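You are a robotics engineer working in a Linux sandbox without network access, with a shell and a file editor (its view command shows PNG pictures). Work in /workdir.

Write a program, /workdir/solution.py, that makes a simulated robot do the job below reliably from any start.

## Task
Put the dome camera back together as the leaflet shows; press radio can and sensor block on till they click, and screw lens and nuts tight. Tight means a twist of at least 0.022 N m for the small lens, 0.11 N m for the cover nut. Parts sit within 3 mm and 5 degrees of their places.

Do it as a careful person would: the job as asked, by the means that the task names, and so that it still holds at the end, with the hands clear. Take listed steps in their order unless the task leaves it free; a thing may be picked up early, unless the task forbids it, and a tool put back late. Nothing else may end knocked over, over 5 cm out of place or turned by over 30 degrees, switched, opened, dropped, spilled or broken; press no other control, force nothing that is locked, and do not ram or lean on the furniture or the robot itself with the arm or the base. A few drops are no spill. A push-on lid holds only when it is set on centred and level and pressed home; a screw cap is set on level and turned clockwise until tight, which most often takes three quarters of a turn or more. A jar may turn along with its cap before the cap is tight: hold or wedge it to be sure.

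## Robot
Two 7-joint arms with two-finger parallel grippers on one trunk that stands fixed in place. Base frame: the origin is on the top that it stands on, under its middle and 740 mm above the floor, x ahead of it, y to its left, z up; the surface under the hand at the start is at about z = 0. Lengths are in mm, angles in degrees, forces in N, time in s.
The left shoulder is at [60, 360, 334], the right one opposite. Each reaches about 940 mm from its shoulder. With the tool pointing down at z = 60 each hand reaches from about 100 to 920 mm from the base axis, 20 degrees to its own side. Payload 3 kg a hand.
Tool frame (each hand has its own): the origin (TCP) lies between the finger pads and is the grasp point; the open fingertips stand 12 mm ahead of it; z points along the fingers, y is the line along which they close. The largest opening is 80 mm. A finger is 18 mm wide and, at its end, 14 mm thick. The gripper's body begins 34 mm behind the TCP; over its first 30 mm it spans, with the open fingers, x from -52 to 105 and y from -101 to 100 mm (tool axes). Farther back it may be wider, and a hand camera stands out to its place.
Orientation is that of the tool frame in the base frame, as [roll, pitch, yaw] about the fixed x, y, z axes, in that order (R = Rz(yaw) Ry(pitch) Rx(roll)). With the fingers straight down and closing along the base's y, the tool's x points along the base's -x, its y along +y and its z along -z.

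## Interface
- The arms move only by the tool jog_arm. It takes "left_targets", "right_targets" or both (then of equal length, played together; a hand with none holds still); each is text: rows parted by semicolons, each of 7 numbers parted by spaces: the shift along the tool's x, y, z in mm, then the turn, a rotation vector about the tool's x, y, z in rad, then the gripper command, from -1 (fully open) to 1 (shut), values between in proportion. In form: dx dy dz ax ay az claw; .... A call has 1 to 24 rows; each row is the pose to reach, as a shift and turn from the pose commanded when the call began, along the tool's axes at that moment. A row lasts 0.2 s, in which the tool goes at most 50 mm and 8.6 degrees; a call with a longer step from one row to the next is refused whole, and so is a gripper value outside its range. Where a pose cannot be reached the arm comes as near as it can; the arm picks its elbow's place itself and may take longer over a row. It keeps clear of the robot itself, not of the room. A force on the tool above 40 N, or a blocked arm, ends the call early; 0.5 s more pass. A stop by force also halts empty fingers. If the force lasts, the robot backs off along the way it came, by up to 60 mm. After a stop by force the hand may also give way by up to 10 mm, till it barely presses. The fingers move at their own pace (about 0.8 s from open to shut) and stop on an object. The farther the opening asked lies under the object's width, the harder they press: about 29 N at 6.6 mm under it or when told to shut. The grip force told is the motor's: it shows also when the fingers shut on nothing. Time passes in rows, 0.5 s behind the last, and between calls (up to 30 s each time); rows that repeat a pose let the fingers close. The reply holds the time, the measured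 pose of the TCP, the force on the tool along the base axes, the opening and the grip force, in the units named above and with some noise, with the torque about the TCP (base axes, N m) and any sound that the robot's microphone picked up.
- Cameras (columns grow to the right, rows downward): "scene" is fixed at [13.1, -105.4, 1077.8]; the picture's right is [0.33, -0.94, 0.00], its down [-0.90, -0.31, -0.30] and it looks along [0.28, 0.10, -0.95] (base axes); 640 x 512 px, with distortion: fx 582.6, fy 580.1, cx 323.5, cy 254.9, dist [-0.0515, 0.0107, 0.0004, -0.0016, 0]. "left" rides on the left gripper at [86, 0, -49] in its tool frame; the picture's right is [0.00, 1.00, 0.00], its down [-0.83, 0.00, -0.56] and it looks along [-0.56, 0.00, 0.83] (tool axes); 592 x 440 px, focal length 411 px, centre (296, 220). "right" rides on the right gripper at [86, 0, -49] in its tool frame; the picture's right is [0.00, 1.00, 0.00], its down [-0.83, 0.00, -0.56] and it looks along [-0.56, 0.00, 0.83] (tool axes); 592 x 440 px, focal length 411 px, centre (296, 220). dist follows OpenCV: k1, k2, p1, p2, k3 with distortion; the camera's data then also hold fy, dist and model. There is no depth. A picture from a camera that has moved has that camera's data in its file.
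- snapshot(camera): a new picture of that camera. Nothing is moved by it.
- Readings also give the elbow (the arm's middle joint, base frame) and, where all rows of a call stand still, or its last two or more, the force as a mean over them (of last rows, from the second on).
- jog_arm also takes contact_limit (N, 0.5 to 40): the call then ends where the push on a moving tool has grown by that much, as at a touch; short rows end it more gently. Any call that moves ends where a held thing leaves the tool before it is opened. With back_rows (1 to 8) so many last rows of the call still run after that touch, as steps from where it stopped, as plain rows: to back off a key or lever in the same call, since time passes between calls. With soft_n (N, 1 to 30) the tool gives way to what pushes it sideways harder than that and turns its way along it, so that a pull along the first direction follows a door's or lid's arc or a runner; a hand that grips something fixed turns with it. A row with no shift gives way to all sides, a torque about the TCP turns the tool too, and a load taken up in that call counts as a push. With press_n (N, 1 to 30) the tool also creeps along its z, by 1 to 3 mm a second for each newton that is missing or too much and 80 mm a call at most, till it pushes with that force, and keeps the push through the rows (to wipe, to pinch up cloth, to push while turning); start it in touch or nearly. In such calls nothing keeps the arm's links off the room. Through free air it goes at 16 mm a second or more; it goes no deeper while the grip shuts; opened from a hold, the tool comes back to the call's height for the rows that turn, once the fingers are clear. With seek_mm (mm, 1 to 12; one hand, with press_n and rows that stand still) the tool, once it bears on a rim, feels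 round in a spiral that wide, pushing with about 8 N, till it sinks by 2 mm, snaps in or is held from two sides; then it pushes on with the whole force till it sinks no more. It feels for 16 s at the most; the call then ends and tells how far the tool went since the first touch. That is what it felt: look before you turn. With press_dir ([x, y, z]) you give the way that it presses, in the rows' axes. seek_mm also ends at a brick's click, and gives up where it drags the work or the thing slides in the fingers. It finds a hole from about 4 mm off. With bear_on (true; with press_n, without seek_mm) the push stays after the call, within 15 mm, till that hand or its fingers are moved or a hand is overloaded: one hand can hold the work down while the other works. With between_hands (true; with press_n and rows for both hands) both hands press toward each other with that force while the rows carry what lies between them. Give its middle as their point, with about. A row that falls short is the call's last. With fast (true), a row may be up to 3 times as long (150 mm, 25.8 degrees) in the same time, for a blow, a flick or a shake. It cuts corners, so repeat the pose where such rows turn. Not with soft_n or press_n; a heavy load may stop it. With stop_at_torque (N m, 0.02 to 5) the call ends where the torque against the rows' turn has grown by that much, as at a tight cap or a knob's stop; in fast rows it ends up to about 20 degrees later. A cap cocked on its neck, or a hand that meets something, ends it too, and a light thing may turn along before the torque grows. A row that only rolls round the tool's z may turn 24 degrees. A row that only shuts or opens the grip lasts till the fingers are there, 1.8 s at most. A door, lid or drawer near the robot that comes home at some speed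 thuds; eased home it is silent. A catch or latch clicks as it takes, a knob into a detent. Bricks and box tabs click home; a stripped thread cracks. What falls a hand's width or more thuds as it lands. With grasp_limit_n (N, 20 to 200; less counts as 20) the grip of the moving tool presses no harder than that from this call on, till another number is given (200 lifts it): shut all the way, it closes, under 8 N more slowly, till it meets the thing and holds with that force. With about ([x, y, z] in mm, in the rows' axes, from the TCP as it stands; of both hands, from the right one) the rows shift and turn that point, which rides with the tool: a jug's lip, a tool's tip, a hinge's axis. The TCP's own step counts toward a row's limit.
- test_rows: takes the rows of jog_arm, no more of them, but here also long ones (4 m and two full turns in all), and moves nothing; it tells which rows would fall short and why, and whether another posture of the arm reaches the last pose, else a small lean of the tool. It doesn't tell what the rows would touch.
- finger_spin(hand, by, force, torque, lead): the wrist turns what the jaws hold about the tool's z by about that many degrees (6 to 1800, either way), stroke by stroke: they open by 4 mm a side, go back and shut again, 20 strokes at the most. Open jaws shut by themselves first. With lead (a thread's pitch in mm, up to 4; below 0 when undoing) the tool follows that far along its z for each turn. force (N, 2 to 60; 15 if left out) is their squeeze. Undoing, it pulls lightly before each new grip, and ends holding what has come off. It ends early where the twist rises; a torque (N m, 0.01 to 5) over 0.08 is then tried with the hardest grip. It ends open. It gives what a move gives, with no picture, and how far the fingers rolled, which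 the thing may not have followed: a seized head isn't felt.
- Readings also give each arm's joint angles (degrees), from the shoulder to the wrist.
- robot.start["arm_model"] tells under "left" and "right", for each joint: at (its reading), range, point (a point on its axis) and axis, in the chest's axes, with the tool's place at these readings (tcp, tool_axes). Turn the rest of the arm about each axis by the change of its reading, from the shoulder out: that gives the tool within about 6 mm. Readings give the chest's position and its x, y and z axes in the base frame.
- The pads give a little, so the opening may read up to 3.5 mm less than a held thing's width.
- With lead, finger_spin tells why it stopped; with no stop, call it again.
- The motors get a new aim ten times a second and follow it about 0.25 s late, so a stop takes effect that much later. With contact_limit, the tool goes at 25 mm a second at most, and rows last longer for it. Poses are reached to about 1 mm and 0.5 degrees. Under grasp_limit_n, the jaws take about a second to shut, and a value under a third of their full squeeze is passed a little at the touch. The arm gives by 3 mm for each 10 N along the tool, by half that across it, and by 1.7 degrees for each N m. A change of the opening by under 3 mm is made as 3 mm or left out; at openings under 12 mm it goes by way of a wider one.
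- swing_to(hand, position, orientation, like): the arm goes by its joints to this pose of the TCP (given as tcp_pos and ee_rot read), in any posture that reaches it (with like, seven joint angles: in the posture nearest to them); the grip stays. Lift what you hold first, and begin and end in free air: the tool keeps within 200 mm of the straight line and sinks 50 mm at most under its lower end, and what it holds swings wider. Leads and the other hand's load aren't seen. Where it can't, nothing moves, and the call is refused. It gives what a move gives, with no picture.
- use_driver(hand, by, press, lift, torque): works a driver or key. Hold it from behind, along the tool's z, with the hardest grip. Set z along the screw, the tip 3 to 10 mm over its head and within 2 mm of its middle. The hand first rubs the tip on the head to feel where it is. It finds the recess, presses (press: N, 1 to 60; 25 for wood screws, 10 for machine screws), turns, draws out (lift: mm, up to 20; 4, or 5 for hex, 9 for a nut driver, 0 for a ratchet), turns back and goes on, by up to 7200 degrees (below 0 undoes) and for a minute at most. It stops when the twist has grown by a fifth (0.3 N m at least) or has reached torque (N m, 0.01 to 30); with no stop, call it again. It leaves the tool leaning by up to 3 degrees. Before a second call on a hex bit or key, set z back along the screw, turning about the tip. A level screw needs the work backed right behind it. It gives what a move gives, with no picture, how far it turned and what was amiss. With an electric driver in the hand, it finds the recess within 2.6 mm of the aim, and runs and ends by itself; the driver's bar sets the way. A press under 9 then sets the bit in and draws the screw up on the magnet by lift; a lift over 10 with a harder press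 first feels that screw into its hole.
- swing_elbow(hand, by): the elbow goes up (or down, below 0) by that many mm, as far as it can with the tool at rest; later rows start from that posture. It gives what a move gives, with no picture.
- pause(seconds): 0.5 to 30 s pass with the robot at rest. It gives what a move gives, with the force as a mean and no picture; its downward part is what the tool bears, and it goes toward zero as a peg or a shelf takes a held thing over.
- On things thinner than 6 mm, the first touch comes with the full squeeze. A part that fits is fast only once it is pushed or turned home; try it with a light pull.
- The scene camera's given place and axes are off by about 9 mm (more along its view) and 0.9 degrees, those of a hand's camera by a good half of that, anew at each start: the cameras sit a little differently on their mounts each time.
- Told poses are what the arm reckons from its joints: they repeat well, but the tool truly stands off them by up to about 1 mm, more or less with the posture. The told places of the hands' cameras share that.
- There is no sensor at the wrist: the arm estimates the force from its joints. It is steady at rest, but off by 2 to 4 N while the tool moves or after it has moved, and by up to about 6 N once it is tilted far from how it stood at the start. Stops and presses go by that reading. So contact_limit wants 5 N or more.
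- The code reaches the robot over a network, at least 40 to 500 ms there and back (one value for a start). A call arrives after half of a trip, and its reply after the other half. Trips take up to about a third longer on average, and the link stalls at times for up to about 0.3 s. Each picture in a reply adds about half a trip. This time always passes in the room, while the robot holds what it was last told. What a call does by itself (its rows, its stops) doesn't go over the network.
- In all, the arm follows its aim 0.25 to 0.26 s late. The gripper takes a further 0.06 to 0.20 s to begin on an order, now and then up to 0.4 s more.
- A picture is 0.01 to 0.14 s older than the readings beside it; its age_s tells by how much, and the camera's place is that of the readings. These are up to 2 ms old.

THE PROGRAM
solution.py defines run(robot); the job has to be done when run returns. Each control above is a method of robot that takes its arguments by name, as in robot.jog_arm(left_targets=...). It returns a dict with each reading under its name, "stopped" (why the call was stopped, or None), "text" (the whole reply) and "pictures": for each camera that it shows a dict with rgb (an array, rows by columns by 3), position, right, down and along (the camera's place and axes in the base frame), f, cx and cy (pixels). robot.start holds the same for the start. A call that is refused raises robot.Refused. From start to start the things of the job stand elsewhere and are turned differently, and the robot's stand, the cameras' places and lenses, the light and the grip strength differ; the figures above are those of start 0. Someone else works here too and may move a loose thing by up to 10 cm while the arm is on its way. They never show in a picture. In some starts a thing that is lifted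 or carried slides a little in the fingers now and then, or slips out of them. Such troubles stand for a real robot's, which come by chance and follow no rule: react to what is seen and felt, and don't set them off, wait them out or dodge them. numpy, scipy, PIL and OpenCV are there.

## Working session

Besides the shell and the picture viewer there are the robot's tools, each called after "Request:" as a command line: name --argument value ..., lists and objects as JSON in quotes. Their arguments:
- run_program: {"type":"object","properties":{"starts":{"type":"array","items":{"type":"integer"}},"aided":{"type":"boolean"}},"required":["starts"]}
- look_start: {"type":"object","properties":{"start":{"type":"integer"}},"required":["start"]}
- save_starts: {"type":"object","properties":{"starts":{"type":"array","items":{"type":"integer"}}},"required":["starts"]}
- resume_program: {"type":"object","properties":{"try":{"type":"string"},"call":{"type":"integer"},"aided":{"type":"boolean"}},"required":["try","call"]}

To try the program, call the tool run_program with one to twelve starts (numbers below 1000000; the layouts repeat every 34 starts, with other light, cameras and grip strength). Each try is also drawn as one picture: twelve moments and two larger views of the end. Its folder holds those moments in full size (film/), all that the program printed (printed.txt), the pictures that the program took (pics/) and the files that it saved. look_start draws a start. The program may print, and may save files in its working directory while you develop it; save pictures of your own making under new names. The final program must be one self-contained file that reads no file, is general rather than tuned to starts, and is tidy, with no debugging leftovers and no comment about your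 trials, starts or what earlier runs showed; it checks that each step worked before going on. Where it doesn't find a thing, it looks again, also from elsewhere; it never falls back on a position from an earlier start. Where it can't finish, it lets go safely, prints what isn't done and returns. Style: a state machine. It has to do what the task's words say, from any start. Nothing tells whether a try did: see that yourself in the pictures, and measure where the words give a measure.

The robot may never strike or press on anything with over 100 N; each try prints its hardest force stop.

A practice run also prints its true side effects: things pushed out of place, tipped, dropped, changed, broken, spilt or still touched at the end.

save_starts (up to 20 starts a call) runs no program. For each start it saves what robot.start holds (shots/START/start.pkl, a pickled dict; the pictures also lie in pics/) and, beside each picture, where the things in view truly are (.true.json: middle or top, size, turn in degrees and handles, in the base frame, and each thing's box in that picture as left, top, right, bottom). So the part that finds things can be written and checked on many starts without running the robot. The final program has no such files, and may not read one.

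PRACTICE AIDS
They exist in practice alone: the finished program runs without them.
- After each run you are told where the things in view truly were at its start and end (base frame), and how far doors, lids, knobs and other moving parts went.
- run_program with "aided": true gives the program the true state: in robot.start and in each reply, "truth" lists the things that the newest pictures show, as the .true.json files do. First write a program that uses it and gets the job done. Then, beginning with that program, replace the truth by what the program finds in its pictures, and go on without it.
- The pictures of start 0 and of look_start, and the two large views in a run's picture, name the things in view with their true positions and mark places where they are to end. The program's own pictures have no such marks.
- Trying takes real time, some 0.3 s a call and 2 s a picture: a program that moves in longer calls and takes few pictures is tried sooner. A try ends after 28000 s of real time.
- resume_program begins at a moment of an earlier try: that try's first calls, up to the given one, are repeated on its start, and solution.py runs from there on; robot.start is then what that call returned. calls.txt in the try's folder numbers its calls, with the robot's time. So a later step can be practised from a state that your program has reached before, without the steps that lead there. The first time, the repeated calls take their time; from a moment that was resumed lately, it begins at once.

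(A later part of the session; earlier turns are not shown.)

```bash
cd /workdir; cat src/i_job.py
```

```text
# ---------------------------------------------------------------- calibrating the hands' cameras

# Views of the dome base as (yaw, pitch, distance, offset of the aim).
CALIBRATION_VIEWS = ((-45, 34, 230, (0, 0)), (-45, 0, 215, (20, 20)), (45, 10, 215, (-20, 20)),
                     (-135, 10, 215, (20, -20)), (135, 15, 215, (-20, -20)), (-90, 50, 225, (0, 0)))


def find_base(view):
    """(likeness, pose) of the dome base's rim, which stands near the middle of the mat."""
    mat = np.argwhere(cv2.blur(view.colours["mat"], (15, 15)) > 0.9)[:, ::-1]
    middle = np.median(view.on_level(mat, MAT_TOP), 0) if len(mat) else np.zeros(3)
    spots = view.on_level(hue_peaks(BASE, view)[:12], MAT_TOP)
    found = [sought(BASE_RIM, view, Pose(spot), 45) for spot in (middle, *spots)]
    return max(found, key=lambda pair: pair[0] - max(0.0, norm(pair[1].p - middle) - 120) / 500)


def calibrated(views, base):
    """(mount, pose of the base, support) that make all views of the dome base agree."""
    seen = []
    for view in views:
        depths = [base.shifted(depth * view.camera.R[:, 2]) for depth in range(-18, 19, 2)]
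        _, pose = max((sought(BASE_RIM, view, pose, 48) for pose in depths), key=lambda pair: pair[0])
        if not seen:
            base = Pose(base.p, spun_to_keys(BASE, view, pose).R)
        seen.append(Fit(BASE.shape, [view], Pose(pose.p, base.R), (5, 5, 8, 0, 0, 2), (4, 3, 2, 2)).pose.p)
    rows = np.vstack([*(np.c_[-view.tool.R, np.eye(3)] for view in views), vec(0, 0, 0, 0, 0, 3)])
    shift, place = np.linalg.lstsq(rows, np.r_[np.ravel(seen), 3 * MAT_TOP], rcond=None)[0].reshape(2, 3)
    mount, base = GIVEN_MOUNT.shifted(shift), Pose(place, base.R)

    def placed(x, view):
        return base.nudged(np.r_[x[6:9], 0, 0, x[9]]), view.tool * mount.nudged(x[:6])

    x, support, _ = fit_edges(BASE.shape, views, placed, (5, 5, 5, 0.01, 0.01, 0.01, 5, 5, 0.3, 0.02), (5, 4, 3, 2, 2))
    return mount.nudged(x[:6]), placed(x, views[0])[0], support


# ---------------------------------------------------------------- the job

# Where the hands look for parts, about the dome base: at first, and when one is missing.
SURVEY_SPOTS = ((110, 330), (-160, 290), (-170, 90), (110, 110), (110, -110), (-170, -90), (-160, -290), (110, -330))
SEARCH_SPOTS = [(x, y) for x in (-30, -250, 170) for y in (-430, -210, 0, 210, 430)]
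TOUCH, CLICK_FORCES = 6.0, (22.0, 30.0)
SEATED = 2.0
WIGGLES = (1.3, 2.3)
STROKE, STROKE_PLAY = 230.0, 5.5
MOST_SETBACKS = 10


class Attempt:
    """How far the work on one part has come.

    placed: it has been let go on the assembly. fast: it has clicked or is tight. sighted: the assembly has been
    seen anew for it. turned: the degrees that it has been screwed on by.
    """

    def __init__(self):
        self.setbacks = self.stagings = self.turned = 0
        self.placed = self.fast = self.sighted = False


class Job:
    """A state machine: each state is a method that returns the next one, or raises a Setback."""

    def __init__(self, robot):
        self.body, self.room = Body(robot), Room()
        self.pilot = Pilot(self.body, self.room)
        self.steps, self.attempt = list(STEPS), Attempt()
        self.uncalibrated = list(self.body.hands)
        self.thing = self.plan = self.views = None
        self.doubted, self.failed = [], []

    def run(self):
        state = self.wake
        while state and self.attempt.setbacks < MOST_SETBACKS + 6:
            state = self.advance(state)
        for step in self.steps:
            print(f"Not done: {step.kind.name}")

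    def advance(self, state):
        try:
            return state()
        except (Setback, ValueError, cv2.error) as setback:
            print(f"Setback: {setback}")
            self.attempt.setbacks += 1
            return self.recover

    @property
    def step(self):
        return self.steps[0]

    @property
    def hand(self):
        return self.plan.hand

    @property
    def host(self):
        return next(thing for thing in self.room.fitted if thing.kind is self.step.host)

    @property
    def landmark(self):
        """The topmost of the large parts of the assembly."""
        return [thing for thing in self.room.fitted if thing.kind in (BASE, MAINBOARD, COVER)][-1]

    @property
    def goal(self):
        return self.host.pose * self.step.place

    def around(self, *without):
        return [thing.body for thing in self.room.fitted if thing not in without]

    def carried(self, view):
        return [(hand.held.kind.shape, view.tool * hand.held.pose) for hand in self.body.hands if hand.held]

    def look_at(self, target, distance, hands=None, **directions):
        """(hand, view) of the target from above, or None where no hand can take one."""
        found = self.pilot.viewpoint(hands or self.body.hands, target, distance, **directions)
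        if not found:
            return None
        self.pilot.travel(*found)
        return found[0], found[0].look()

    # Getting to know the scene

    def wake(self):
        for hand in self.body.hands:
            self.pilot.swing(hand, ASIDE)
        return self.locate

    def locate(self):
        view = self.body.overview()
        view.cast = colour_cast([view])
        likeness, pose = find_base(view)
        if likeness < 0.2:
            raise Setback("the dome base is not in sight")
        self.room.board, self.room.fitted = pose, [Thing(BASE, pose)]
        self.uncalibrated = list(self.body.hands)
        return self.calibrate

    def calibrate(self):
        hand, base = self.uncalibrated[0], self.room.fitted[0]
        hand.mount, hand.offset = GIVEN_MOUNT, np.zeros(3)
        mirror = np.sign(hand.arm.shoulder[1])
        looks = [self.look_at(base.pose.p + (*aim, 17), distance, [hand], yaws=[mirror * yaw + change for change in (0, 20, -20)],
                              pitches=[pitch, pitch - 12]) for yaw, pitch, distance, aim in CALIBRATION_VIEWS]
        views = [view for _, view in filter(None, looks)]
        if len(views) < 4:
            raise Setback(f"the {hand.name} camera cannot view the dome base")
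        hand.cast = colour_cast(views)
        for view in views:
            view.cast = hand.cast
        mount, pose, support = calibrated(views, base.pose)
        first = len(self.uncalibrated) == len(HANDS)
        if support < 0.5 or not (first or norm(base.pose.p - pose.p) < 6):
            raise Setback(f"the {hand.name} camera's views of the dome base disagree")
        if first:
            base.pose = flat(*pose.p[:2], MAT_TOP, pose.yaw)
            self.room.board = Pose(base.pose.p)
        hand.mount, hand.offset = mount, base.pose.p - pose.p
        self.uncalibrated.remove(hand)
        return self.calibrate if self.uncalibrated else self.survey

    def note(self, view):
        """Adds the parts in the view to the known loose ones."""
        wanted = [step.kind for step in self.steps]
        things = spot_things(view, dict.fromkeys(wanted), self.room)
        for thing in things:
            thing.score -= 0.25 * sum(kind is thing.kind and norm(spot - thing.middle[:2]) < 12 for kind, spot in self.doubted)
        self.room.loose = sifted(self.room.loose + things, wanted)

    def scan(self, target, **directions):
        look = self.look_at(target, 330, **directions)
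        if look:
            self.note(look[1])

    def survey(self):
        for x, y in SURVEY_SPOTS:
            self.scan(self.room.board((x, y, 0)))
        return self.choose

    def candidates(self):
        return sorted((thing for thing in self.room.loose if thing.kind is self.step.kind), key=lambda thing: -thing.score)

    def search(self):
        """Looks for the missing part, first where it was last."""
        spots = self.room.board([(x, y, 0) for x, y in (*SURVEY_SPOTS, *SEARCH_SPOTS)])
        if self.thing:
            last = self.thing.middle * (1, 1, 0)
            spots = [last, *sorted(spots, key=lambda spot: norm(spot - last))]
        for spot in spots:
            self.scan(spot, yaws=[yaw + 45 * self.attempt.setbacks for yaw in range(0, 360, 30)])
            if self.candidates():
                return self.choose
        self.doubted = []
        raise Setback(f"the {self.step.kind.name} is not in sight")

    def sight(self, view, thing, guess=None, hiding=()):
        """Corrects the place of the whole assembly by where the view shows this part of it; tells whether it does."""
        fit = sighting(thing.kind, view, guess or thing.pose, [*self.around(thing), *self.carried(view), *hiding])
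        seen = fit.count > 100 and fit.support > (0.45 if thing.kind in (MAINBOARD, LINER) else 0.33)
        if seen:
            self.room.move_assembly(thing.pose, fit.pose)
        return seen

    def relocate(self):
        """Looks for the assembly from higher up, since it is not seen where it stood."""
        landmark, before = self.landmark, self.landmark.pose
        look = self.look_at(landmark.middle, 340, [self.hand], yaws=[yaw + 45 * self.attempt.setbacks for yaw in range(0, 360, 30)])
        if not look:
            raise Setback("the hand cannot look at the assembly")
        view = look[1]
        _, guess = max((sought(landmark.kind.shape, view, before * flat(0, 0, 0, yaw), 120, self.carried(view))
                        for yaw in range(-45, 46, 3)), key=lambda pair: pair[0])
        if not (self.sight(view, landmark) or self.sight(view, landmark, guess)):
            raise Setback("the assembly is not in sight")
        self.attempt.sighted = norm(landmark.pose.p - before.p) < 10 and landmark.pose.angle_to(before) < 10
        if self.hand.held:
            return self.carry if self.attempt.sighted else self.stage
        return self.inspect

    # Taking a part

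    def grasps(self):
        return Grasps(self.pilot, self.room.imagined([self.thing]), self.goal if self.wanted else None, self.failed)

    def fetching_cost(self, thing, gone=None, fitted=()):
        """What it would cost to take the Thing with another one gone, or with more parts fitted."""
        plan = Grasps(self.pilot, self.room.imagined([thing, gone], fitted), None, []).fetch(thing, self.body.hands)
        return plan.cost if plan else np.inf

    def hemmed_in(self):
        """A part for a later step that will be hard to take once the next one is fitted, or None."""
        fitted = Thing(self.step.kind, self.goal)
        near = [thing for thing in self.room.loose if thing.kind is not fitted.kind and thing.score > 0.7
                and norm(thing.middle - fitted.middle) < 2 * fitted.kind.radius and self.attempt.setbacks < 3]
        return next((thing for thing in near if self.fetching_cost(thing, fitted=[fitted]) > self.fetching_cost(thing) + 120), None)

    def choose(self):
        if not self.steps:
            return self.finish
        if not self.candidates():
            return self.search
        self.thing = self.hemmed_in() or self.candidates()[0]
        return self.inspect

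    @property
    def wanted(self):
        """Whether the part in hand is the one to fit now, rather than one to get out of the way."""
        return self.thing.kind is self.step.kind

    def doubt(self):
        """Forgets the part looked for, and trusts less what is seen there."""
        self.room.loose = [other for other in self.room.loose if other is not self.thing]
        self.doubted.append((self.thing.kind, self.thing.middle[:2]))

    def recognised(self, thing, bar=CONVINCING):
        """Puts the Thing in the place of the one looked for; tells whether it is convincing and of that kind."""
        real = thing.score >= bar * (1 if thing.kind.hue == "grey" else 0.7) and all(
            norm(thing.middle - other.middle) > 9 or other.kind.radius > 1.5 * thing.kind.radius for other in self.room.fitted)
        if real and thing.kind is self.thing.kind:
            self.room.loose = [other for other in self.room.loose if other is not self.thing] + [thing]
            self.thing = thing
            return True
        self.doubt()
        self.room.loose += [thing] * real
        return False

    def rivals(self, thing):
        """The kinds still to come that may be taken for this doubtful Thing."""
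        kinds = dict.fromkeys(step.kind for step in self.steps if thing.score < 0.9 and step.kind is not thing.kind)
        return [kind for kind in kinds if kind.hue == thing.kind.hue and 0.75 < kind.radius / thing.kind.radius < 1.33]

    def planned(self, hands):
        """Plans how to take the part; tells whether there is a way."""
        plan = self.grasps().plan(self.thing, hands, 180 + 400 * self.attempt.stagings)
        self.plan = plan or self.plan
        return bool(plan)

    def inspect(self):
        kind, spot = self.thing.kind, self.thing.middle
        look = self.look_at(spot, 165 + 1.1 * kind.radius, pitches=(22, 34, 10, 48, 0, -12)) or self.look_at(spot, 280)
        if not look:
            self.doubt()
            raise Setback(f"no hand can look at the {kind.name}")
        hand, view = look
        self.views = [view]
        thing = identify(kind, self.views, spot, self.room, 14, self.around())
        if thing.score > 0.6 * CONVINCING and (thing.pose.tilt > 0.1 or thing.score < 0.8):
            yaw = Pose(R=view.tool.R @ pointing_down()).yaw
            look = self.look_at(thing.middle, 165 + 1.1 * kind.radius, [hand], pitches=(0, 10, -12, 22),
                                yaws=[yaw + change for change in (60, -60, 90, -90, 35, -35, 130, -130)])
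            self.views += [look[1]] if look else []
            thing = identify(kind, self.views, thing.middle, self.room, 6, self.around())
        outward = unit((spot - self.room.board.p) * X)
        thing = thing.topped(2 * Z + (self.thing.pose.R[:, 2] if self.attempt.stagings else outward))
        rivals = [identify(rival, self.views, thing.middle, self.room, 6, self.around()) for rival in self.rivals(thing)]
        if not self.recognised(max([thing, *rivals], key=lambda option: credit(option, self.room) + 0.1 * (option is thing))):
            return self.search
        if not self.planned(self.body.hands):
            return self.unblock
        return self.preview if kind is COVER and self.plan.direct else self.approach

    def unblock(self):
        """Turns to a neighbour that keeps the hand from the part, if there is one."""
        thing = self.thing
        near = [other for other in self.room.loose if other is not thing and norm(other.middle - thing.middle) < 140]
        for other in sorted(near, key=lambda other: norm(other.middle - thing.middle)):
            if self.attempt.setbacks < MOST_SETBACKS - 2 and self.fetching_cost(thing, gone=other) < np.inf:
                self.attempt.setbacks += 1
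                self.thing = other
                return self.inspect
        self.doubt()
        raise Setback(f"no grasp fits the {thing.kind.name}")

    def preview(self):
        """Sights the assembly with the hand still empty, before a part that will hide it."""
        self.pilot.travel(self.hand, self.plan.put.q)
        self.attempt.sighted = self.sight(self.hand.look(), self.host) or self.attempt.sighted
        return self.approach if self.attempt.sighted else self.relocate

    def approach(self):
        """Looks once more from right above the grasp."""
        self.pilot.travel(self.hand, self.plan.pick.q)
        self.views = [self.views[0], self.hand.look()]
        things = refined(self.thing.kind, self.views, self.thing.pose, self.room, self.around())
        thing = max(things, key=lambda thing: credit(thing, self.room))
        if thing.pose.tilt < 0.1:
            thing = slid(thing.kind, self.views[-1:], thing.pose, self.around())
        if not self.recognised(rated(thing.kind, self.views[-1:], thing.pose, self.around()), 0.8 * CONVINCING):
            return self.search
        return self.pick if self.planned([self.hand]) or self.planned(self.body.hands) else self.unblock

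    def pick(self):
        hand, plan, station, kind = self.hand, self.plan, self.plan.pick, self.thing.kind
        self.failed.append(station.pose)
        if np.abs(hand.q - station.q).max() > 10:
            self.pilot.travel(hand, station.q)
        hand.opening = min(FULL_GAP, plan.width + PICK_PLAY)
        hand.go(station.hover)
        hand.go(station.pose.shifted(26 * station.up), stride=15)
        for height, stride in ((6, 5), (0, 2)):
            touched = hand.move(station.pose.shifted(height * station.up), stride, contact_limit=TOUCH)
            if touched and norm(hand.pose.p - station.pose.p) > (2.5 if plan.direct else 3.5):
                self.note(self.views[0])
                raise Setback(f"the fingers met something beside the {kind.name}")
        hand.settle()
        held = hand.pose.inv() * self.thing.pose
        if kind.soft:
            closed = hand.pinch(kind.section[0] if plan.width < kind.section[0] + 6 else plan.width)
        else:
            hand.grip(0, grasp_limit_n=200)
            closed = plan.width - (5 if plan.direct else 14) < hand.gap < plan.width + (2 if plan.direct else 6)
        if not closed:
            raise Setback(f"the fingers did not close on the {kind.name}")
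        self.failed.pop()
        squared = (station.pose.inv() * flat(*self.thing.pose.p, self.thing.pose.yaw)).R if plan.direct else held.R
        hand.held = Thing(kind, Pose(held.p * (1, not plan.direct, 1), squared))
        self.room.loose = [other for other in self.room.loose if other is not self.thing]
        if self.attempt.placed and self.step.thread:
            return self.screw
        self.attempt.placed = False
        hand.go(hand.pose.shifted(10 * station.up), stride=4)
        self.pilot.rise(hand, station.up)
        return self.carry

    def gripping(self, hand):
        return hand.gap > min(hand.held.kind.section[:2]) - 6

    def check_hold(self):
        if not self.gripping(self.hand):
            raise Setback(f"the {self.thing.kind.name} has left the fingers")

    def carry(self):
        self.check_hold()
        self.pilot.travel(self.hand, self.plan.put.q)
        self.check_hold()
        return self.align if self.plan.direct else self.set_down

    def stage(self):
        """Changes the plan to setting the held part down, on a free spot or else where it lay."""
        plan = self.plan
        plan.put = self.grasps().setting_down(self.hand, self.hand.held, plan.width, plan.setting) or plan.pick
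        plan.direct = False
        return self.carry

    def unhand(self):
        hand = self.hand
        if hand.held:
            self.thing, hand.held = Thing(hand.held.kind, hand.pose * hand.held.pose), None

    def withdraw(self, hand, play, up=Z):
        hand.grip(max(hand.gap, min(hand.gap, self.plan.width) + play))
        hand.go(hand.pose.shifted(12 * up), stride=5)
        self.pilot.rise(hand, up)
        hand.grip(FULL_GAP)

    def bare(self, view, spot, radius):
        """Whether nothing but mat shows round the spot."""
        span = np.arange(-radius - 8, radius + 8, 2.0)
        points = spot + grid(span, span, [0])
        shown = view.shows(points, self.carried(view) + self.around()).reshape(len(span), -1)
        points = points[(cv2.erode(np.uint8(shown), np.ones((9, 9))).ravel() > 0) & (norm(points - spot) < radius)]
        return not len(points) or np.sum(view.sample(view.project(points), view.colours["mat"]) < 0.5) < 15

    def set_down(self):
        hand, station = self.hand, self.plan.put
        spot = (station.pose * hand.held.pose)(hand.held.kind.middle) * (1, 1, 0) + MAT_TOP * Z
        if station is not self.plan.pick and not self.bare(hand.look(), spot, hand.held.kind.radius + 14):
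            self.room.taken_spots.append(spot)
            return self.stage
        hand.go(station.pose.shifted(14 * station.up), stride=20)
        hand.move(station.pose.shifted(-3 * Z), stride=3, contact_limit=5)
        self.unhand()
        self.room.loose.append(self.thing)
        self.attempt.stagings += self.wanted
        self.attempt.setbacks += self.attempt.stagings > 3 or not self.wanted
        self.withdraw(hand, PICK_PLAY + 4, station.up)
        return self.finish if self.attempt.setbacks >= MOST_SETBACKS else self.inspect if self.wanted else self.choose

    # Fitting a part

    def sight_held(self, view, hand):
        """Corrects the held part's pose, which may have slid along the fingers; tells whether it shows there."""
        held = hand.held
        fit = max((Fit(held.kind.shape, [view], view.tool * held.pose.shifted(slide * Z), (0.04, 0.2, 1, 0, 0.05, 0.5),
                       (5, 4, 3, 2), axes=view.tool.R) for slide in np.arange(-3, 9, 1.5)), key=lambda fit: fit.support)
        if fit.support > 0.38:
            held.pose = view.tool.inv() * fit.pose
        return fit.support > 0.38

    def seat(self):
        """The tool pose that has the held part in its place, turned as near as may be to how it is held now."""
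        held, goal = self.hand.held, self.goal
        spin = (goal.inv() * self.hand.pose * held.pose).yaw
        spin -= wrap(spin, held.kind.symmetry) if held.kind.symmetry else 0
        return goal * flat(0, 0, 0, spin) * held.pose.inv()

    def height(self):
        """How far the held part is above its place."""
        return self.hand.pose.p[2] - self.seat().p[2]

    def align(self):
        hand = self.hand
        hand.go(self.seat().shifted((self.step.entry + 10) * Z), stride=20)
        view = hand.look()
        if not self.sight_held(view, hand):
            raise Setback(f"the {self.step.kind.name} does not sit in the fingers as it should")
        if not self.sight(view, self.host) and not self.attempt.sighted:
            return self.relocate
        hand.go(self.seat().shifted((self.step.entry + 6.5) * Z), stride=5)
        for lift in (5, 3.5, 2):
            miss = self.seat().shifted((self.step.entry + lift) * Z).p - hand.pose.p
            hand.go(hand.pose.shifted(miss * (0.5, 0.5, 1)))
        return self.insert

    def sink(self):
        """Lowers the held part till it bears on something; tells whether it has come down to its landing."""
        hand, step = self.hand, self.step
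        depth = self.height() - step.landing + (4.0 if step.thread else 0.5 if step.kind.soft else 1.5)
        hand.move(hand.pose.shifted(-max(depth, 0.0) * Z), stride=1.8, contact_limit=TOUCH)
        self.check_hold()
        return self.height() < step.landing + SEATED

    def insert(self):
        """Sinks the part into its place; where it catches, eases it in by wider and wider circles."""
        hand, step, self.body.heard = self.hand, self.step, ""
        landed = self.sink()
        for radius in WIGGLES:
            if not landed:
                hand.wiggle(radius, math.degrees(0.5 * radius / step.kind.radius))
                landed = self.sink()
            if not landed and self.sight_held(hand.look(), hand):
                landed = self.height() < step.landing + SEATED
        if not landed and self.attempt.setbacks >= 2:
            hand.jog([Pose()] * 2, press_n=8, seek_mm=3)
            landed = self.sink()
        if not landed and self.height() > min(step.entry - 4, 9):
            raise Setback(f"the {step.kind.name} does not go into its place")
        if step.thread and self.height() < step.landing - 3:
            raise Setback(f"the {step.kind.name} has missed its thread")
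        self.room.move_assembly(self.seat(), Pose(hand.pose.p, self.seat().R))
        return self.click if step.clicks else self.screw if step.thread else self.release

    def click(self):
        for force in CLICK_FORCES:
            self.hand.jog([Pose()] * 10, press_n=force)
            if "snap" in self.body.heard:
                break
        self.hand.jog([Pose()] * 5, press_n=3)
        self.attempt.fast = "snap" in self.body.heard or self.height() < 0.6
        if not self.attempt.fast:
            raise Setback(f"the {self.step.kind.name} did not click home")
        return self.release

    def screw(self):
        """Runs the part down its thread with a light grip, to just short of its seat."""
        hand, thread, attempt = self.hand, self.step.thread, self.attempt
        self.unhand()
        attempt.placed = True
        hand.grip(self.plan.width + STROKE_PLAY)
        hand.roll(hand.roll_left())
        while attempt.turned < 360 * thread.turns - 50:
            forth = min(STROKE, 360 * thread.turns - 30 - attempt.turned)
            stopped = hand.stroke(min(STROKE / 2 - hand.roll_left(), STROKE + 20), forth, self.plan.width + STROKE_PLAY,
                                  thread.pitch * forth / 360, grasp_limit_n=20)
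            attempt.turned += forth
            if stopped or hand.gap < self.plan.width - 4:
                raise Setback(f"the {self.step.kind.name} does not run down its thread")
        return self.tighten

    def tighten(self):
        """Turns till the twist has risen twice running, with the jaws closing along the rim to keep off the middle."""
        hand, thread, risen = self.hand, self.step.thread, 0
        outward = self.goal.p - self.host.pose.p
        for _ in range(7):
            if not risen:
                hand.grip(self.plan.width + STROKE_PLAY, grasp_limit_n=200)
                roll = hand.roll_left() - 45
                hand.roll(roll + wrap(signed_angle(Z, outward * (1, 1, 0), hand.pose.R[:, 1]) + 45 - roll, 180))
            stopped = self.body.call("finger_spin", hand=hand.name, by=90, force=thread.squeeze, torque=thread.twist,
                                     lead=thread.pitch)
            risen = risen + 1 if "twist" in (stopped or "") else 0
            if risen == 2:
                self.attempt.fast = True
                return self.release
        raise Setback(f"the {self.step.kind.name} does not get tight")

    def release(self):
        self.unhand()
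        self.attempt.placed = True
        self.withdraw(self.hand, RELEASE_PLAY)
        return self.verify

    def verify(self):
        """Looks whether the part sits in its place; one that is only near it is taken again."""
        view, step, attempt = self.hand.look(), self.step, self.attempt
        self.sight(view, self.landmark, hiding=[self.thing.body])
        place = self.goal * flat(0, 0, 0, (self.goal.inv() * self.thing.pose).yaw)
        if step.thread:
            place.p[:2] = self.thing.pose.p[:2]
        thing = found_over(place, step, view, self.around())
        offset, seen = place.inv() * thing.pose, thing.score > 0.45
        home = offset.p[2] < 2.5 and norm(offset.p[:2]) < 2.2
        if attempt.fast if (step.clicks or step.thread) and (home or not seen) else seen and home:
            self.room.fitted.append(thing if seen else Thing(step.kind, place))
            self.steps.pop(0)
            self.attempt, self.thing, self.doubted, self.failed = Attempt(), None, [], []
            return self.choose
        attempt.fast, attempt.placed = False, seen
        self.thing = Thing(step.kind, thing.pose.shifted(max(0.0, step.landing - offset.p[2]) * Z * bool(step.thread)))
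        if not seen:
            self.room.loose.append(self.thing)
            raise Setback(f"the {step.kind.name} is not at its place")
        put = self.plan.put
        pose = Pose(self.thing.pose.p + (step.kind.tips + FINGERTIP) * Z, put.pose.R)
        self.plan.pick = Station(0, pose, pose.shifted((put.hover.p[2] - pose.p[2]) * Z), put.q)
        attempt.setbacks += 1
        return self.pick if attempt.setbacks < MOST_SETBACKS else self.finish

    # Trouble and the end

    def recover(self):
        """Gets the hands into free air and decides where to go on."""
        attempt, lost = self.attempt, False
        for hand in self.body.hands:
            if hand.held and not (self.gripping(hand) and (not hand.held.kind.soft or self.sight_held(hand.look(), hand))):
                self.thing = Thing(hand.held.kind, self.room.rest(hand.held.kind, np.eye(3), hand.pose.p), CONVINCING)
                self.room.loose.append(self.thing)
                hand.held, lost = None, True
            if hand.held or hand.gap > FULL_GAP - 1:
                self.pilot.rise(hand)
            else:
                self.withdraw(hand, RELEASE_PLAY)
        if self.plan and self.hand.held:
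            if attempt.setbacks > MOST_SETBACKS + 1:
                return self.abandon
            return self.carry if attempt.setbacks % 2 and attempt.setbacks < MOST_SETBACKS else self.stage
        if attempt.setbacks >= MOST_SETBACKS:
            return self.finish
        if self.uncalibrated:
            return self.wake
        return self.verify if attempt.placed else self.inspect if lost else self.choose

    def abandon(self):
        """Lowers a part that cannot be taken anywhere till it bears on what is below, and lets go of it."""
        self.hand.move(self.hand.pose.shifted(-self.hand.pose.p[2] * Z), stride=4, contact_limit=TOUCH)
        self.unhand()
        self.withdraw(self.hand, PICK_PLAY)
        return self.finish

    def finish(self):
        self.attempt.setbacks = max(self.attempt.setbacks, MOST_SETBACKS)
        for hand in self.body.hands:
            self.pilot.swing(hand, PARKED)
        return None


def run(robot):
    Job(robot).run()
```

```bash
cd /workdir; cat src/g_drive.py; cat dev/vis.py dev/spy.py dev/build.py
```

```text
# ---------------------------------------------------------------- driving the robot

FULL_GAP = 80.0
MOST_ROWS, MOST_ROLL = 24, 23.0
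GAZE = unit(vec(-0.5624, 0, 0.8269))
GIVEN_MOUNT = Pose((86, 0, -49), np.c_[Y, np.cross(GAZE, Y), GAZE])


class Setback(Exception):
    """A step did not go as planned."""


class Refusal(Setback):
    """The robot would not make a move."""


def camera_pose(picture):
    axes = np.c_[picture["right"], picture["down"], picture["along"]]
    return Pose(picture["position"], Rotation.from_matrix(axes).as_matrix())


def aimed_at(target, distance, R):
    """The tool pose with these axes whose camera looks at the target from that distance."""
    return Pose(target - R @ (distance * GAZE + GIVEN_MOUNT.p), R)


def rolling(start, end, start_z=0.0, end_z=0.0):
    """Steps that roll the tool from one angle to another, and move it along its z meanwhile."""
    count = max(1, math.ceil(abs(end - start) / MOST_ROLL))
    return [flat(0, 0, z, angle) for z, angle in np.linspace((start_z, start), (end_z, end), count + 1)[1:]]


class Body:
    """The robot with its newest readings and the sounds that it has heard."""

    def __init__(self, robot):
        self.robot, self.reading, self.heard = robot, robot.start, ""
        chest = Pose(self.reading["chest position"], np.array(self.reading["chest axes"]).T)
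        self.hands = [Hand(self, name, Arm(self.reading["arm_model"][name], chest)) for name in HANDS]

    def other(self, hand):
        return self.hands[hand is self.hands[0]]

    def call(self, control, **arguments):
        """Runs a control and tells why it was stopped, if it was."""
        try:
            self.reading = getattr(self.robot, control)(**arguments)
        except self.robot.Refused as refusal:
            raise Refusal(str(refusal)) from None
        self.heard += str(self.reading.get("heard") or "")
        return self.reading["stopped"]

    def picture(self, camera):
        return self.robot.snapshot(camera=camera)["pictures"][camera]

    def overview(self):
        """The scene camera's picture, freed of its distortion."""
        picture = self.picture("scene")
        given, ideal = (np.array([[picture["f"], 0, picture["cx"]], [0, fy, picture["cy"]], [0, 0, 1]])
                        for fy in (picture.get("fy", picture["f"]), picture["f"]))
        rgb = cv2.undistort(picture["rgb"], given, np.array(picture.get("dist", np.zeros(5)), float), None, ideal)
        return View({**picture, "rgb": rgb}, camera_pose(picture), Pose(), FULL_GAP)


class Hand:
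    """One arm with its gripper and camera. held is the part in the fingers, posed in tool axes.

    offset shifts the places told with this hand's pictures into the frame that both hands share.
    """

    def __init__(self, body, name, arm):
        self.body, self.name, self.arm = body, name, arm
        self.mount, self.cast, self.offset = GIVEN_MOUNT, np.zeros(2), np.zeros(3)
        self.opening, self.held = FULL_GAP, None
        self.biases, self.bias = [], np.zeros(3)

    def read(self, key):
        return np.array(self.body.reading[f"{self.name}_{key}"], float)

    @property
    def pose(self):
        R = Rotation.from_euler("xyz", self.read("ee_rot"), degrees=True).as_matrix()
        return Pose(self.read("tcp_pos") + self.bias + self.offset, R)

    @property
    def q(self):
        return self.read("joint angles")

    @property
    def gap(self):
        return float(self.read("finger_gap"))

    def jog(self, steps, openings=None, **options):
        """Goes through the steps, each a Pose in the tool's present axes, with an opening for each or the present one."""
        openings = openings or [self.opening] * len(steps)
        self.opening = openings[-1]
        rows = "; ".join(" ".join(f"{value:.4f}" for value in (*step.p, *rotvec(step.R), 1 - 2 * opening / FULL_GAP))
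                         for step, opening in zip(steps, openings))
        return self.body.call("jog_arm", **{f"{self.name}_targets": rows}, **options)

    def move(self, goal, stride=40.0, **options):
        """Goes straight to the goal by so many mm a row; tells why it stopped short, if it did."""
        change = self.pose.inv() * goal
        spin = rotvec(change.R)
        count = max(1, math.ceil(max(norm(change.p) / stride, math.degrees(norm(spin)) / 8)))
        steps = [Pose(share * change.p, cv2.Rodrigues(share * spin)[0]) for share in np.arange(count + 1) / count]
        for first in range(0, count, MOST_ROWS):
            stopped = self.jog([steps[first].inv() * step for step in steps[first + 1:first + 1 + MOST_ROWS]], **options)
            if stopped:
                return stopped
        return "out of reach" if any("out of reach" in key for key in self.body.reading) else None

    def go(self, goal, stride=40.0, **options):
        stopped = self.move(goal, stride, **options)
        if stopped:
            raise Setback(f"the {self.name} hand was stopped: {stopped}")

    def grip(self, opening, **options):
        self.jog([Pose()], [float(np.clip(opening, 0, FULL_GAP))], **options)

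    def pinch(self, width):
        """Closes on a soft part just far enough to feel it; tells whether it does."""
        for squeeze in np.arange(1.3, 3.4, 0.3):
            self.grip(width + 4)
            self.grip(width - squeeze, grasp_limit_n=200)
            if self.read("gripper_force") > 0.6 and abs(self.gap - self.opening) < 0.8:
                return True
        return False

    def settle(self):
        self.body.call("pause", seconds=0.5)

    def roll_left(self):
        """Degrees of clockwise roll that bring the wrist to the middle of its range."""
        return self.arm.side * (self.arm.range[6].mean() - self.q[6])

    def roll(self, degrees, **options):
        return self.jog(rolling(0, degrees), **options)

    def stroke(self, back, forth, opening, sink, **options):
        """Opens the fingers, rolls back, shuts them and rolls forth clockwise, which sinks the tool by so many mm."""
        away = [Pose(), *rolling(0, -back, 0, -sink)]
        home = [away[-1], *rolling(-back, forth - back, -sink, 0)]
        return self.jog(away + home, [opening] * len(away) + [0] * len(home), **options)

    def wiggle(self, radius, twist):
        """Spirals out to the radius and back to the middle under a light push, twisting by so many degrees meanwhile."""
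        spiral = [flat(*(radius * min(1, 0.3 + row / 14) * turn(Z, 55 * row) @ X)[:2], 1.6, twist * math.sin(0.55 * row))
                  for row in range(20)]
        self.jog([flat(0, 0, 1.6), *spiral, flat(0, 0, 1.6)])

    def swing(self, q):
        pose = self.arm.pose(q)
        stopped = self.body.call("swing_to", hand=self.name, position=pose.p.tolist(), like=np.asarray(q).tolist(),
                                 orientation=Rotation.from_matrix(pose.R).as_euler("xyz", degrees=True).tolist())
        if stopped:
            raise Setback(f"the {self.name} arm was stopped: {stopped}")

    def look(self):
        self.settle()
        picture = self.body.picture(self.name)
        tool = camera_pose(picture) * GIVEN_MOUNT.inv()
        self.biases.append(tool.p - self.read("tcp_pos"))
        self.bias = np.median(self.biases, 0)
        return View(picture, tool.shifted(self.offset), self.mount, self.gap, self.cast)
import pickle,sys,glob,time
for f in sorted(glob.glob('/workdir/src/[a-i]_*.py')): exec(open(f).read())
sys.path.insert(0,'/workdir/dev')
from mont import mont
np.set_printoptions(precision=2,suppress=True,linewidth=170)
def campose(p): return Pose(p['position'],Rotation.from_matrix(np.c_[p['right'],p['down'],p['along']]).as_matrix())
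_a=math.atan2(0.5624,0.8269)
NOM=Pose((86,0,-49),np.c_[Y,(-math.cos(_a),0,-math.sin(_a)),(-math.sin(_a),0,math.cos(_a))])
def load(f,mount=None,hand=None):
    d=pickle.load(open(f,'rb')); tool=campose(d['pic'])*NOM.inv()
    h=d.get('hand',hand)
    v=View(d['pic'],tool,mount or NOM,d.get(f'{h}_finger_gap',d.get('last',{}).get(f'{h}_finger_gap',80))); v.d=d; v.hand=h; return v
def draw(v,items,sc=3,crop=None,others=()):
    im=cv2.resize(np.clip(v.image[:,:,::-1]*min(2.5,max(1,110/v.image.mean())),0,255).astype(np.uint8),None,fx=sc,fy=sc,interpolation=cv2.INTER_CUBIC)
    allp=[]
    for shape,pose in items:
        rows=v.outline(shape,pose,others); uv=v.project(pose(rows[:,:3])); allp.append(uv)
        for u in uv: cv2.circle(im,tuple(np.round(((u+0.5)*sc-0.5)*8).astype(int)),8,(0,0,255),-1,cv2.LINE_AA,3)
    if crop:
        uv=np.vstack(allp) if allp and len(np.vstack(allp)) else np.array([[296,220]]); c=((uv.min(0)+uv.max(0))/2*sc).astype(int); h=crop//2
        im=cv2.copyMakeBorder(im,h,h,h,h,0)[c[1]:c[1]+crop,c[0]:c[0]+crop]
    return im
def geofit(make,par,free,views,poses,reaches=(4,3,2,2,1.5),extra=None):
    """offline: fit the shape's dimensions and a 6-dof pose for each view"""
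    par=dict(par); poses=list(poses)
    for reach in reaches:
        Js=[];O=[];W=[]; n=len(free)
        for k,v in enumerate(views):
            eye=poses[k].inv()(v.camera.p); step=3*norm(eye)/v.f
            def rows(p): return np.vstack([r for pc in make(**p) for r in pc.edges(eye,step)])
            r0=rows(par); ok=v.shows(poses[k](r0[:,:3]))&~hidden_by(make(**par),r0[:,:3],eye)
            ic=v.camera.inv()*poses[k]; s,al,ac=v.edge_frames(r0[ok],ic); o,c=v.match(s,al,ac,r0[ok,6],reach)
            J=np.zeros((ok.sum(),n+6*len(views)+6))
            for i,name in enumerate(free):
                r1=rows({**par,name:par[name]+1e-5})
                if len(r1)==len(r0): J[:,i]=dot(v.pixels(ic(r1[ok,:3]))-s,ac)/1e-5
            for i in range(6):
                J[:,n+6*k+i]=J[:,-6+i]=dot(v.project(poses[k].nudged(1e-5*np.eye(6)[i])(r0[ok,:3]))-s,ac)/1e-5
            Js.append(J);O.append(o);W.append(edge_weight(c))
        J=np.vstack(Js);o=np.concatenate(O);w=np.concatenate(W)
        pr=np.diag(1/np.r_[np.full(n,1.5),np.tile([.15,.15,.15,.0005,.0005,.0005],len(views)),extra if extra is not None else [3,3,1e-4,1e-6,1e-6,.05]]**2); st=np.zeros(J.shape[1])
        for sc in (reach,reach/2,reach/3,reach/4):
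            t=w/(1+((o-J@st)/sc)**2)**2; st=np.linalg.solve((J.T*t)@J+pr,(J.T*t)@o)
        for i,name in enumerate(free): par[name]+=st[i]
        poses=[p.nudged(st[n+6*k:n+6*k+6]+st[-6:]) for k,p in enumerate(poses)]
    print('support',np.mean(w*(np.abs(o-J@st)<1)).round(2),{k:round(float(x),2) for k,x in par.items()})
    return par,poses
KINDS=tuple(dict.fromkeys(s.kind for s in STEPS)); KN={k.name:k for k in (BASE,*KINDS)}
def th(t): return t and Thing(KN[t[0]],Pose(t[1],t[2]),t[3])
def loadv(f):
    d=pickle.load(open(f,'rb')); v=View(d['pic'],Pose(*d['tool']),Pose(*d['mount']),d['gap'],d['cast']); v.d=d
    v.held=th(d['held']); v.thing=th(d['thing']); v.room=Room(); v.room.board=Pose(d['board']); v.room.fitted=[th(t) for t in d['fitted']]; v.room.loose=[th(t) for t in d['loose']]
    return v
def ps(P): return '%s y%.1f t%.1f' % (P.p.round(2), P.yaw, P.tilt)


# ======== development only
import pickle, time, traceback, base64, zlib
np.set_printoptions(precision=2, suppress=True, linewidth=200)
_LOG = open('log.txt', 'w'); _N = {'call': 0, 'pic': 0, 'state': '', 't0': time.time()}
def log(*a): print(*a, file=_LOG, flush=True)
def _ps(P): return '%s y%.1f t%.1f' % (P.p.round(2), P.yaw, P.tilt)
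_call = Body.call
def call(self, control, **kw):
    try: r = _call(self, control, **kw)
    except Setback as e:
        log('  !!', control, str(e)[:300]); raise
    _N['call'] += 1; L = self.reading
    h = kw.get('hand') or ('left' if 'left_targets' in kw else 'right' if 'right_targets' in kw else _N.get('h', 'left')); _N['h'] = h
    opt = {k: v for k, v in kw.items() if k not in ('hand', 'position', 'like', 'orientation', 'left_targets', 'right_targets')}
    extra = {k: v for k, v in L.items() if v and not k.startswith(('left_', 'right_', 'chest', 'text', 'pictures', 'truth', 'clock', 'left joints', 'right joints', 'stops so', 'hardest'))}
    H = self.hands[h == 'right']
    log('  #%d %.1f %s %s %s p%s r%s F%s T%s g%s/%s %s' % (_N['call'], L['clock'], control[:5], h[0], opt or '', H.pose.p.round(1), L[h + '_ee_rot'], L[h + '_wrist_force'], L[h + '_torque'], L[h + '_finger_gap'], L[h + '_gripper_force'], extra or ''))
    if control == 'finger_spin' or 'seek_mm' in kw: log('     TEXT', ' | '.join(l for l in L['text'].split('\n') if not l.startswith(('left_', 'right_', 'chest', 'clock')))[:600])
    return r
Body.call = call
def picture(self, camera):
    r = self.robot.snapshot(camera=camera); _N['call'] += 1; _N['truth'] = r.get('truth'); _N['picture'] = r['pictures'][camera]
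    return r['pictures'][camera]
Body.picture = picture
_look = Hand.look
def look(self):
    v = _look(self); _N['pic'] += 1; J = _N['job']
    def th(t): return t and (t.kind.name, t.pose.p, t.pose.R, t.score)
    pickle.dump(dict(pic=_N['picture'], tool=(v.tool.p, v.tool.R), mount=(self.mount.p, self.mount.R), cast=self.cast, gap=self.gap, hand=self.name, state=_N['state'], truth=_N['truth'],
                     held=th(self.held), thing=th(J.thing), fitted=[th(t) for t in J.room.fitted], loose=[th(t) for t in J.room.loose], board=J.room.board.p, step=len(STEPS) - len(J.steps)), open('v%03d.pkl' % _N['pic'], 'wb'))
    log('  PIC v%03d' % _N['pic']); return v
Hand.look = look
def _wrap(owner, name, show):
    f = getattr(owner, name) if not isinstance(owner, dict) else owner[name]
    def g(*a, **k):
        r = f(*a, **k); show(r, *a, **k); return r
    g.__name__ = name
    setattr(owner, name, g) if not isinstance(owner, dict) else owner.__setitem__(name, g)
_wrap(globals(), 'calibrated', lambda r, *a: log('  cal', r[0].p, np.degrees(rotvec(r[0].R @ GIVEN_MOUNT.R.T)), _ps(r[1]), round(r[2], 2)))
_wrap(globals(), 'find_base', lambda r, *a: log('  base', r[0], r[1] and r[1].p))
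_wrap(globals(), 'identify', lambda r, k, v, *a: log('  identify', k.name, len(v), _ps(r.pose), round(r.score, 2)))
_wrap(Job, 'recognised', lambda r, s, t, *a: log('  recognised', r, t.kind.name, _ps(t.pose), round(t.score, 2)))
_wrap(Job, 'scan', lambda r, s, *a, **k: log('  loose', [(t.kind.name.split()[0][:3] + t.kind.name.split()[-1][:3], *t.middle[:2].round().astype(int).tolist(), round(t.pose.tilt), round(t.score, 2)) for t in s.room.loose]))
_wrap(Grasps, 'plan', lambda r, *a: log('  plan', r and (r.hand.name, r.direct, round(r.cost), round(r.width, 1), round(r.pick.cost), r.pick.pose.p, r.pick.pose.R[:, 2], round(r.put.cost), r.put.pose.p, r.put.pose.R[:, 2])))
_wrap(globals(), 'sighting', lambda f, kind, view, pose, o: log('   sight', kind.name, 'd', (f.pose.p - pose.p)[:2], round(wrap(f.pose.yaw - pose.yaw), 1), 'sup %.2f n%d' % (f.support, f.count), 'at', _ps(f.pose)))
_sh = Job.sight_held
def sight_held(self, view, hand):
    before = hand.held.pose; _N['fits'] = []; r = _sh(self, view, hand); f = max(_N['fits'], key=lambda f: f.support)
    log('   held', r, 'd', hand.held.pose.p - before.p, 'sup %.2f n%d' % (f.support, f.count)); return r
Job.sight_held = sight_held
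_fit = Fit.__init__
def fit(self, *a, **k):
    _fit(self, *a, **k); _N['fits'] = _N.get('fits', [])[-20:] + [self]
Fit.__init__ = fit
_wrap(globals(), 'found_over', lambda r, place, step, *a: log('   found', _ps(place.inv() * r.pose), round(r.score, 2), [(t['centre'], t['yaw'], t['tilt'], t.get('foot_top_z')) for t in (_N['truth'] or []) if (step.kind.name.split()[-1] in t['name'] or t['name'] == 'dome base') and norm(np.array(t['centre'][:2]) - place.p[:2]) < 70]))
_wrap(Job, 'sink', lambda r, s: log('   sink', r, 'height %.1f' % s.height(), 'miss', (s.hand.pose.p - s.seat().p)[:2]))
_wrap(Job, 'bare', lambda r, s, *a: log('   bare', r))
_wrap(Pilot, 'route', lambda r, s, h, g: len(r) > 1 and log('   via', r[0].round(), 'from', h.q.round(), 'to', g.round()))
def _pack(J):
    def th(t): return t and (t.kind.name, t.pose.p, t.pose.R, t.score)
    return dict(n=len(J.steps), board=J.room.board.p, fitted=[th(t) for t in J.room.fitted], loose=[th(t) for t in J.room.loose],
                hands=[(h.mount.p, h.mount.R, h.cast, h.offset, h.bias, h.opening) for h in J.body.hands], model=_N['model'], call=_N['call'])
def _unpack(J, d):
    K = {k.name: k for k in (BASE, *[s.kind for s in STEPS])}
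    def th(t): return Thing(K[t[0]], Pose(t[1], Rotation.from_matrix(t[2]).as_matrix()), t[3])
    J.steps = J.steps[len(J.steps) - d['n']:]; J.room.board = Pose(d['board']); J.room.fitted = [th(t) for t in d['fitted']]; J.room.loose = [th(t) for t in d['loose']]; J.uncalibrated = []
    for h, (p, R, h.cast, h.offset, h.bias, h.opening) in zip(J.body.hands, d['hands']): h.mount = Pose(p, R); h.biases = [h.bias] * 5
    _N['call'] = d['call']
def run(robot):
    d = RESUME and pickle.loads(zlib.decompress(base64.b64decode(RESUME)))
    if d: robot.start['arm_model'] = d['model']
    _N['model'] = robot.start['arm_model']; J = _N['job'] = Job(robot)
    if d: _unpack(J, d)
    state = J.choose if d else J.wake; first = True
    if 'patch' in globals(): patch(J)
    while state:
        name = _N['state'] = state.__name__; log('%s [%s] real %.0f' % (name.upper(), J.steps[0].kind.name if J.steps else '', time.time() - _N['t0']))
        if name == 'choose':
            if not any(h.held for h in J.body.hands): pickle.dump(_pack(J), open('state%02d.pkl' % (len(STEPS) - len(J.steps)), 'wb')) if first or _N.get('n') != len(J.steps) else None
            first = False; _N['n'] = len(J.steps)
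            if len(STEPS) - len(J.steps) >= UNTIL: break
        try: state = state()
        except Setback as e:
            print('Setback in', name, J.steps[0].kind.name if J.steps else '', ':', str(e)[:110]); log('  SETBACK', e); J.attempt.setbacks += 1
            state = J.recover
        except Exception:
            print(traceback.format_exc()[-700:]); log(traceback.format_exc()); break
        if J.steps and J.attempt.setbacks >= SETBACKS or J.attempt.setbacks > MOST_SETBACKS + 6: break
    print('done %d, calls %d, pics %d, clock %.0f, real %.0f' % (len(STEPS) - len(J.steps), _N['call'], _N['pic'], J.body.reading['clock'], time.time() - _N['t0']))
import sys,glob,base64,zlib,argparse,pickle
ap=argparse.ArgumentParser(); ap.add_argument('--final',action='store_true'); ap.add_argument('--resume'); ap.add_argument('--until',type=int,default=99); ap.add_argument('--setbacks',default='MOST_SETBACKS'); ap.add_argument('--patch')
a=ap.parse_args(); s=''.join(open(f).read() for f in sorted(glob.glob('/workdir/src/[a-z]_*.py')))
if not a.final:
    s=s.replace('''        print(f"Fitted: {kind.name}")\n''','')
    r=None
    if a.resume: b=open(a.resume,'rb').read(); r=base64.b64encode(zlib.compress(b)).decode(); print('resume at call',pickle.loads(b)['call'])
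    s+=open('/workdir/dev/spy.py').read()+f'\nRESUME={r!r}\nUNTIL={a.until}\nSETBACKS={a.setbacks}\n'+(open(a.patch).read() if a.patch else '')
compile(s,'solution.py','exec'); open('/workdir/solution.py','w').write(s)
```

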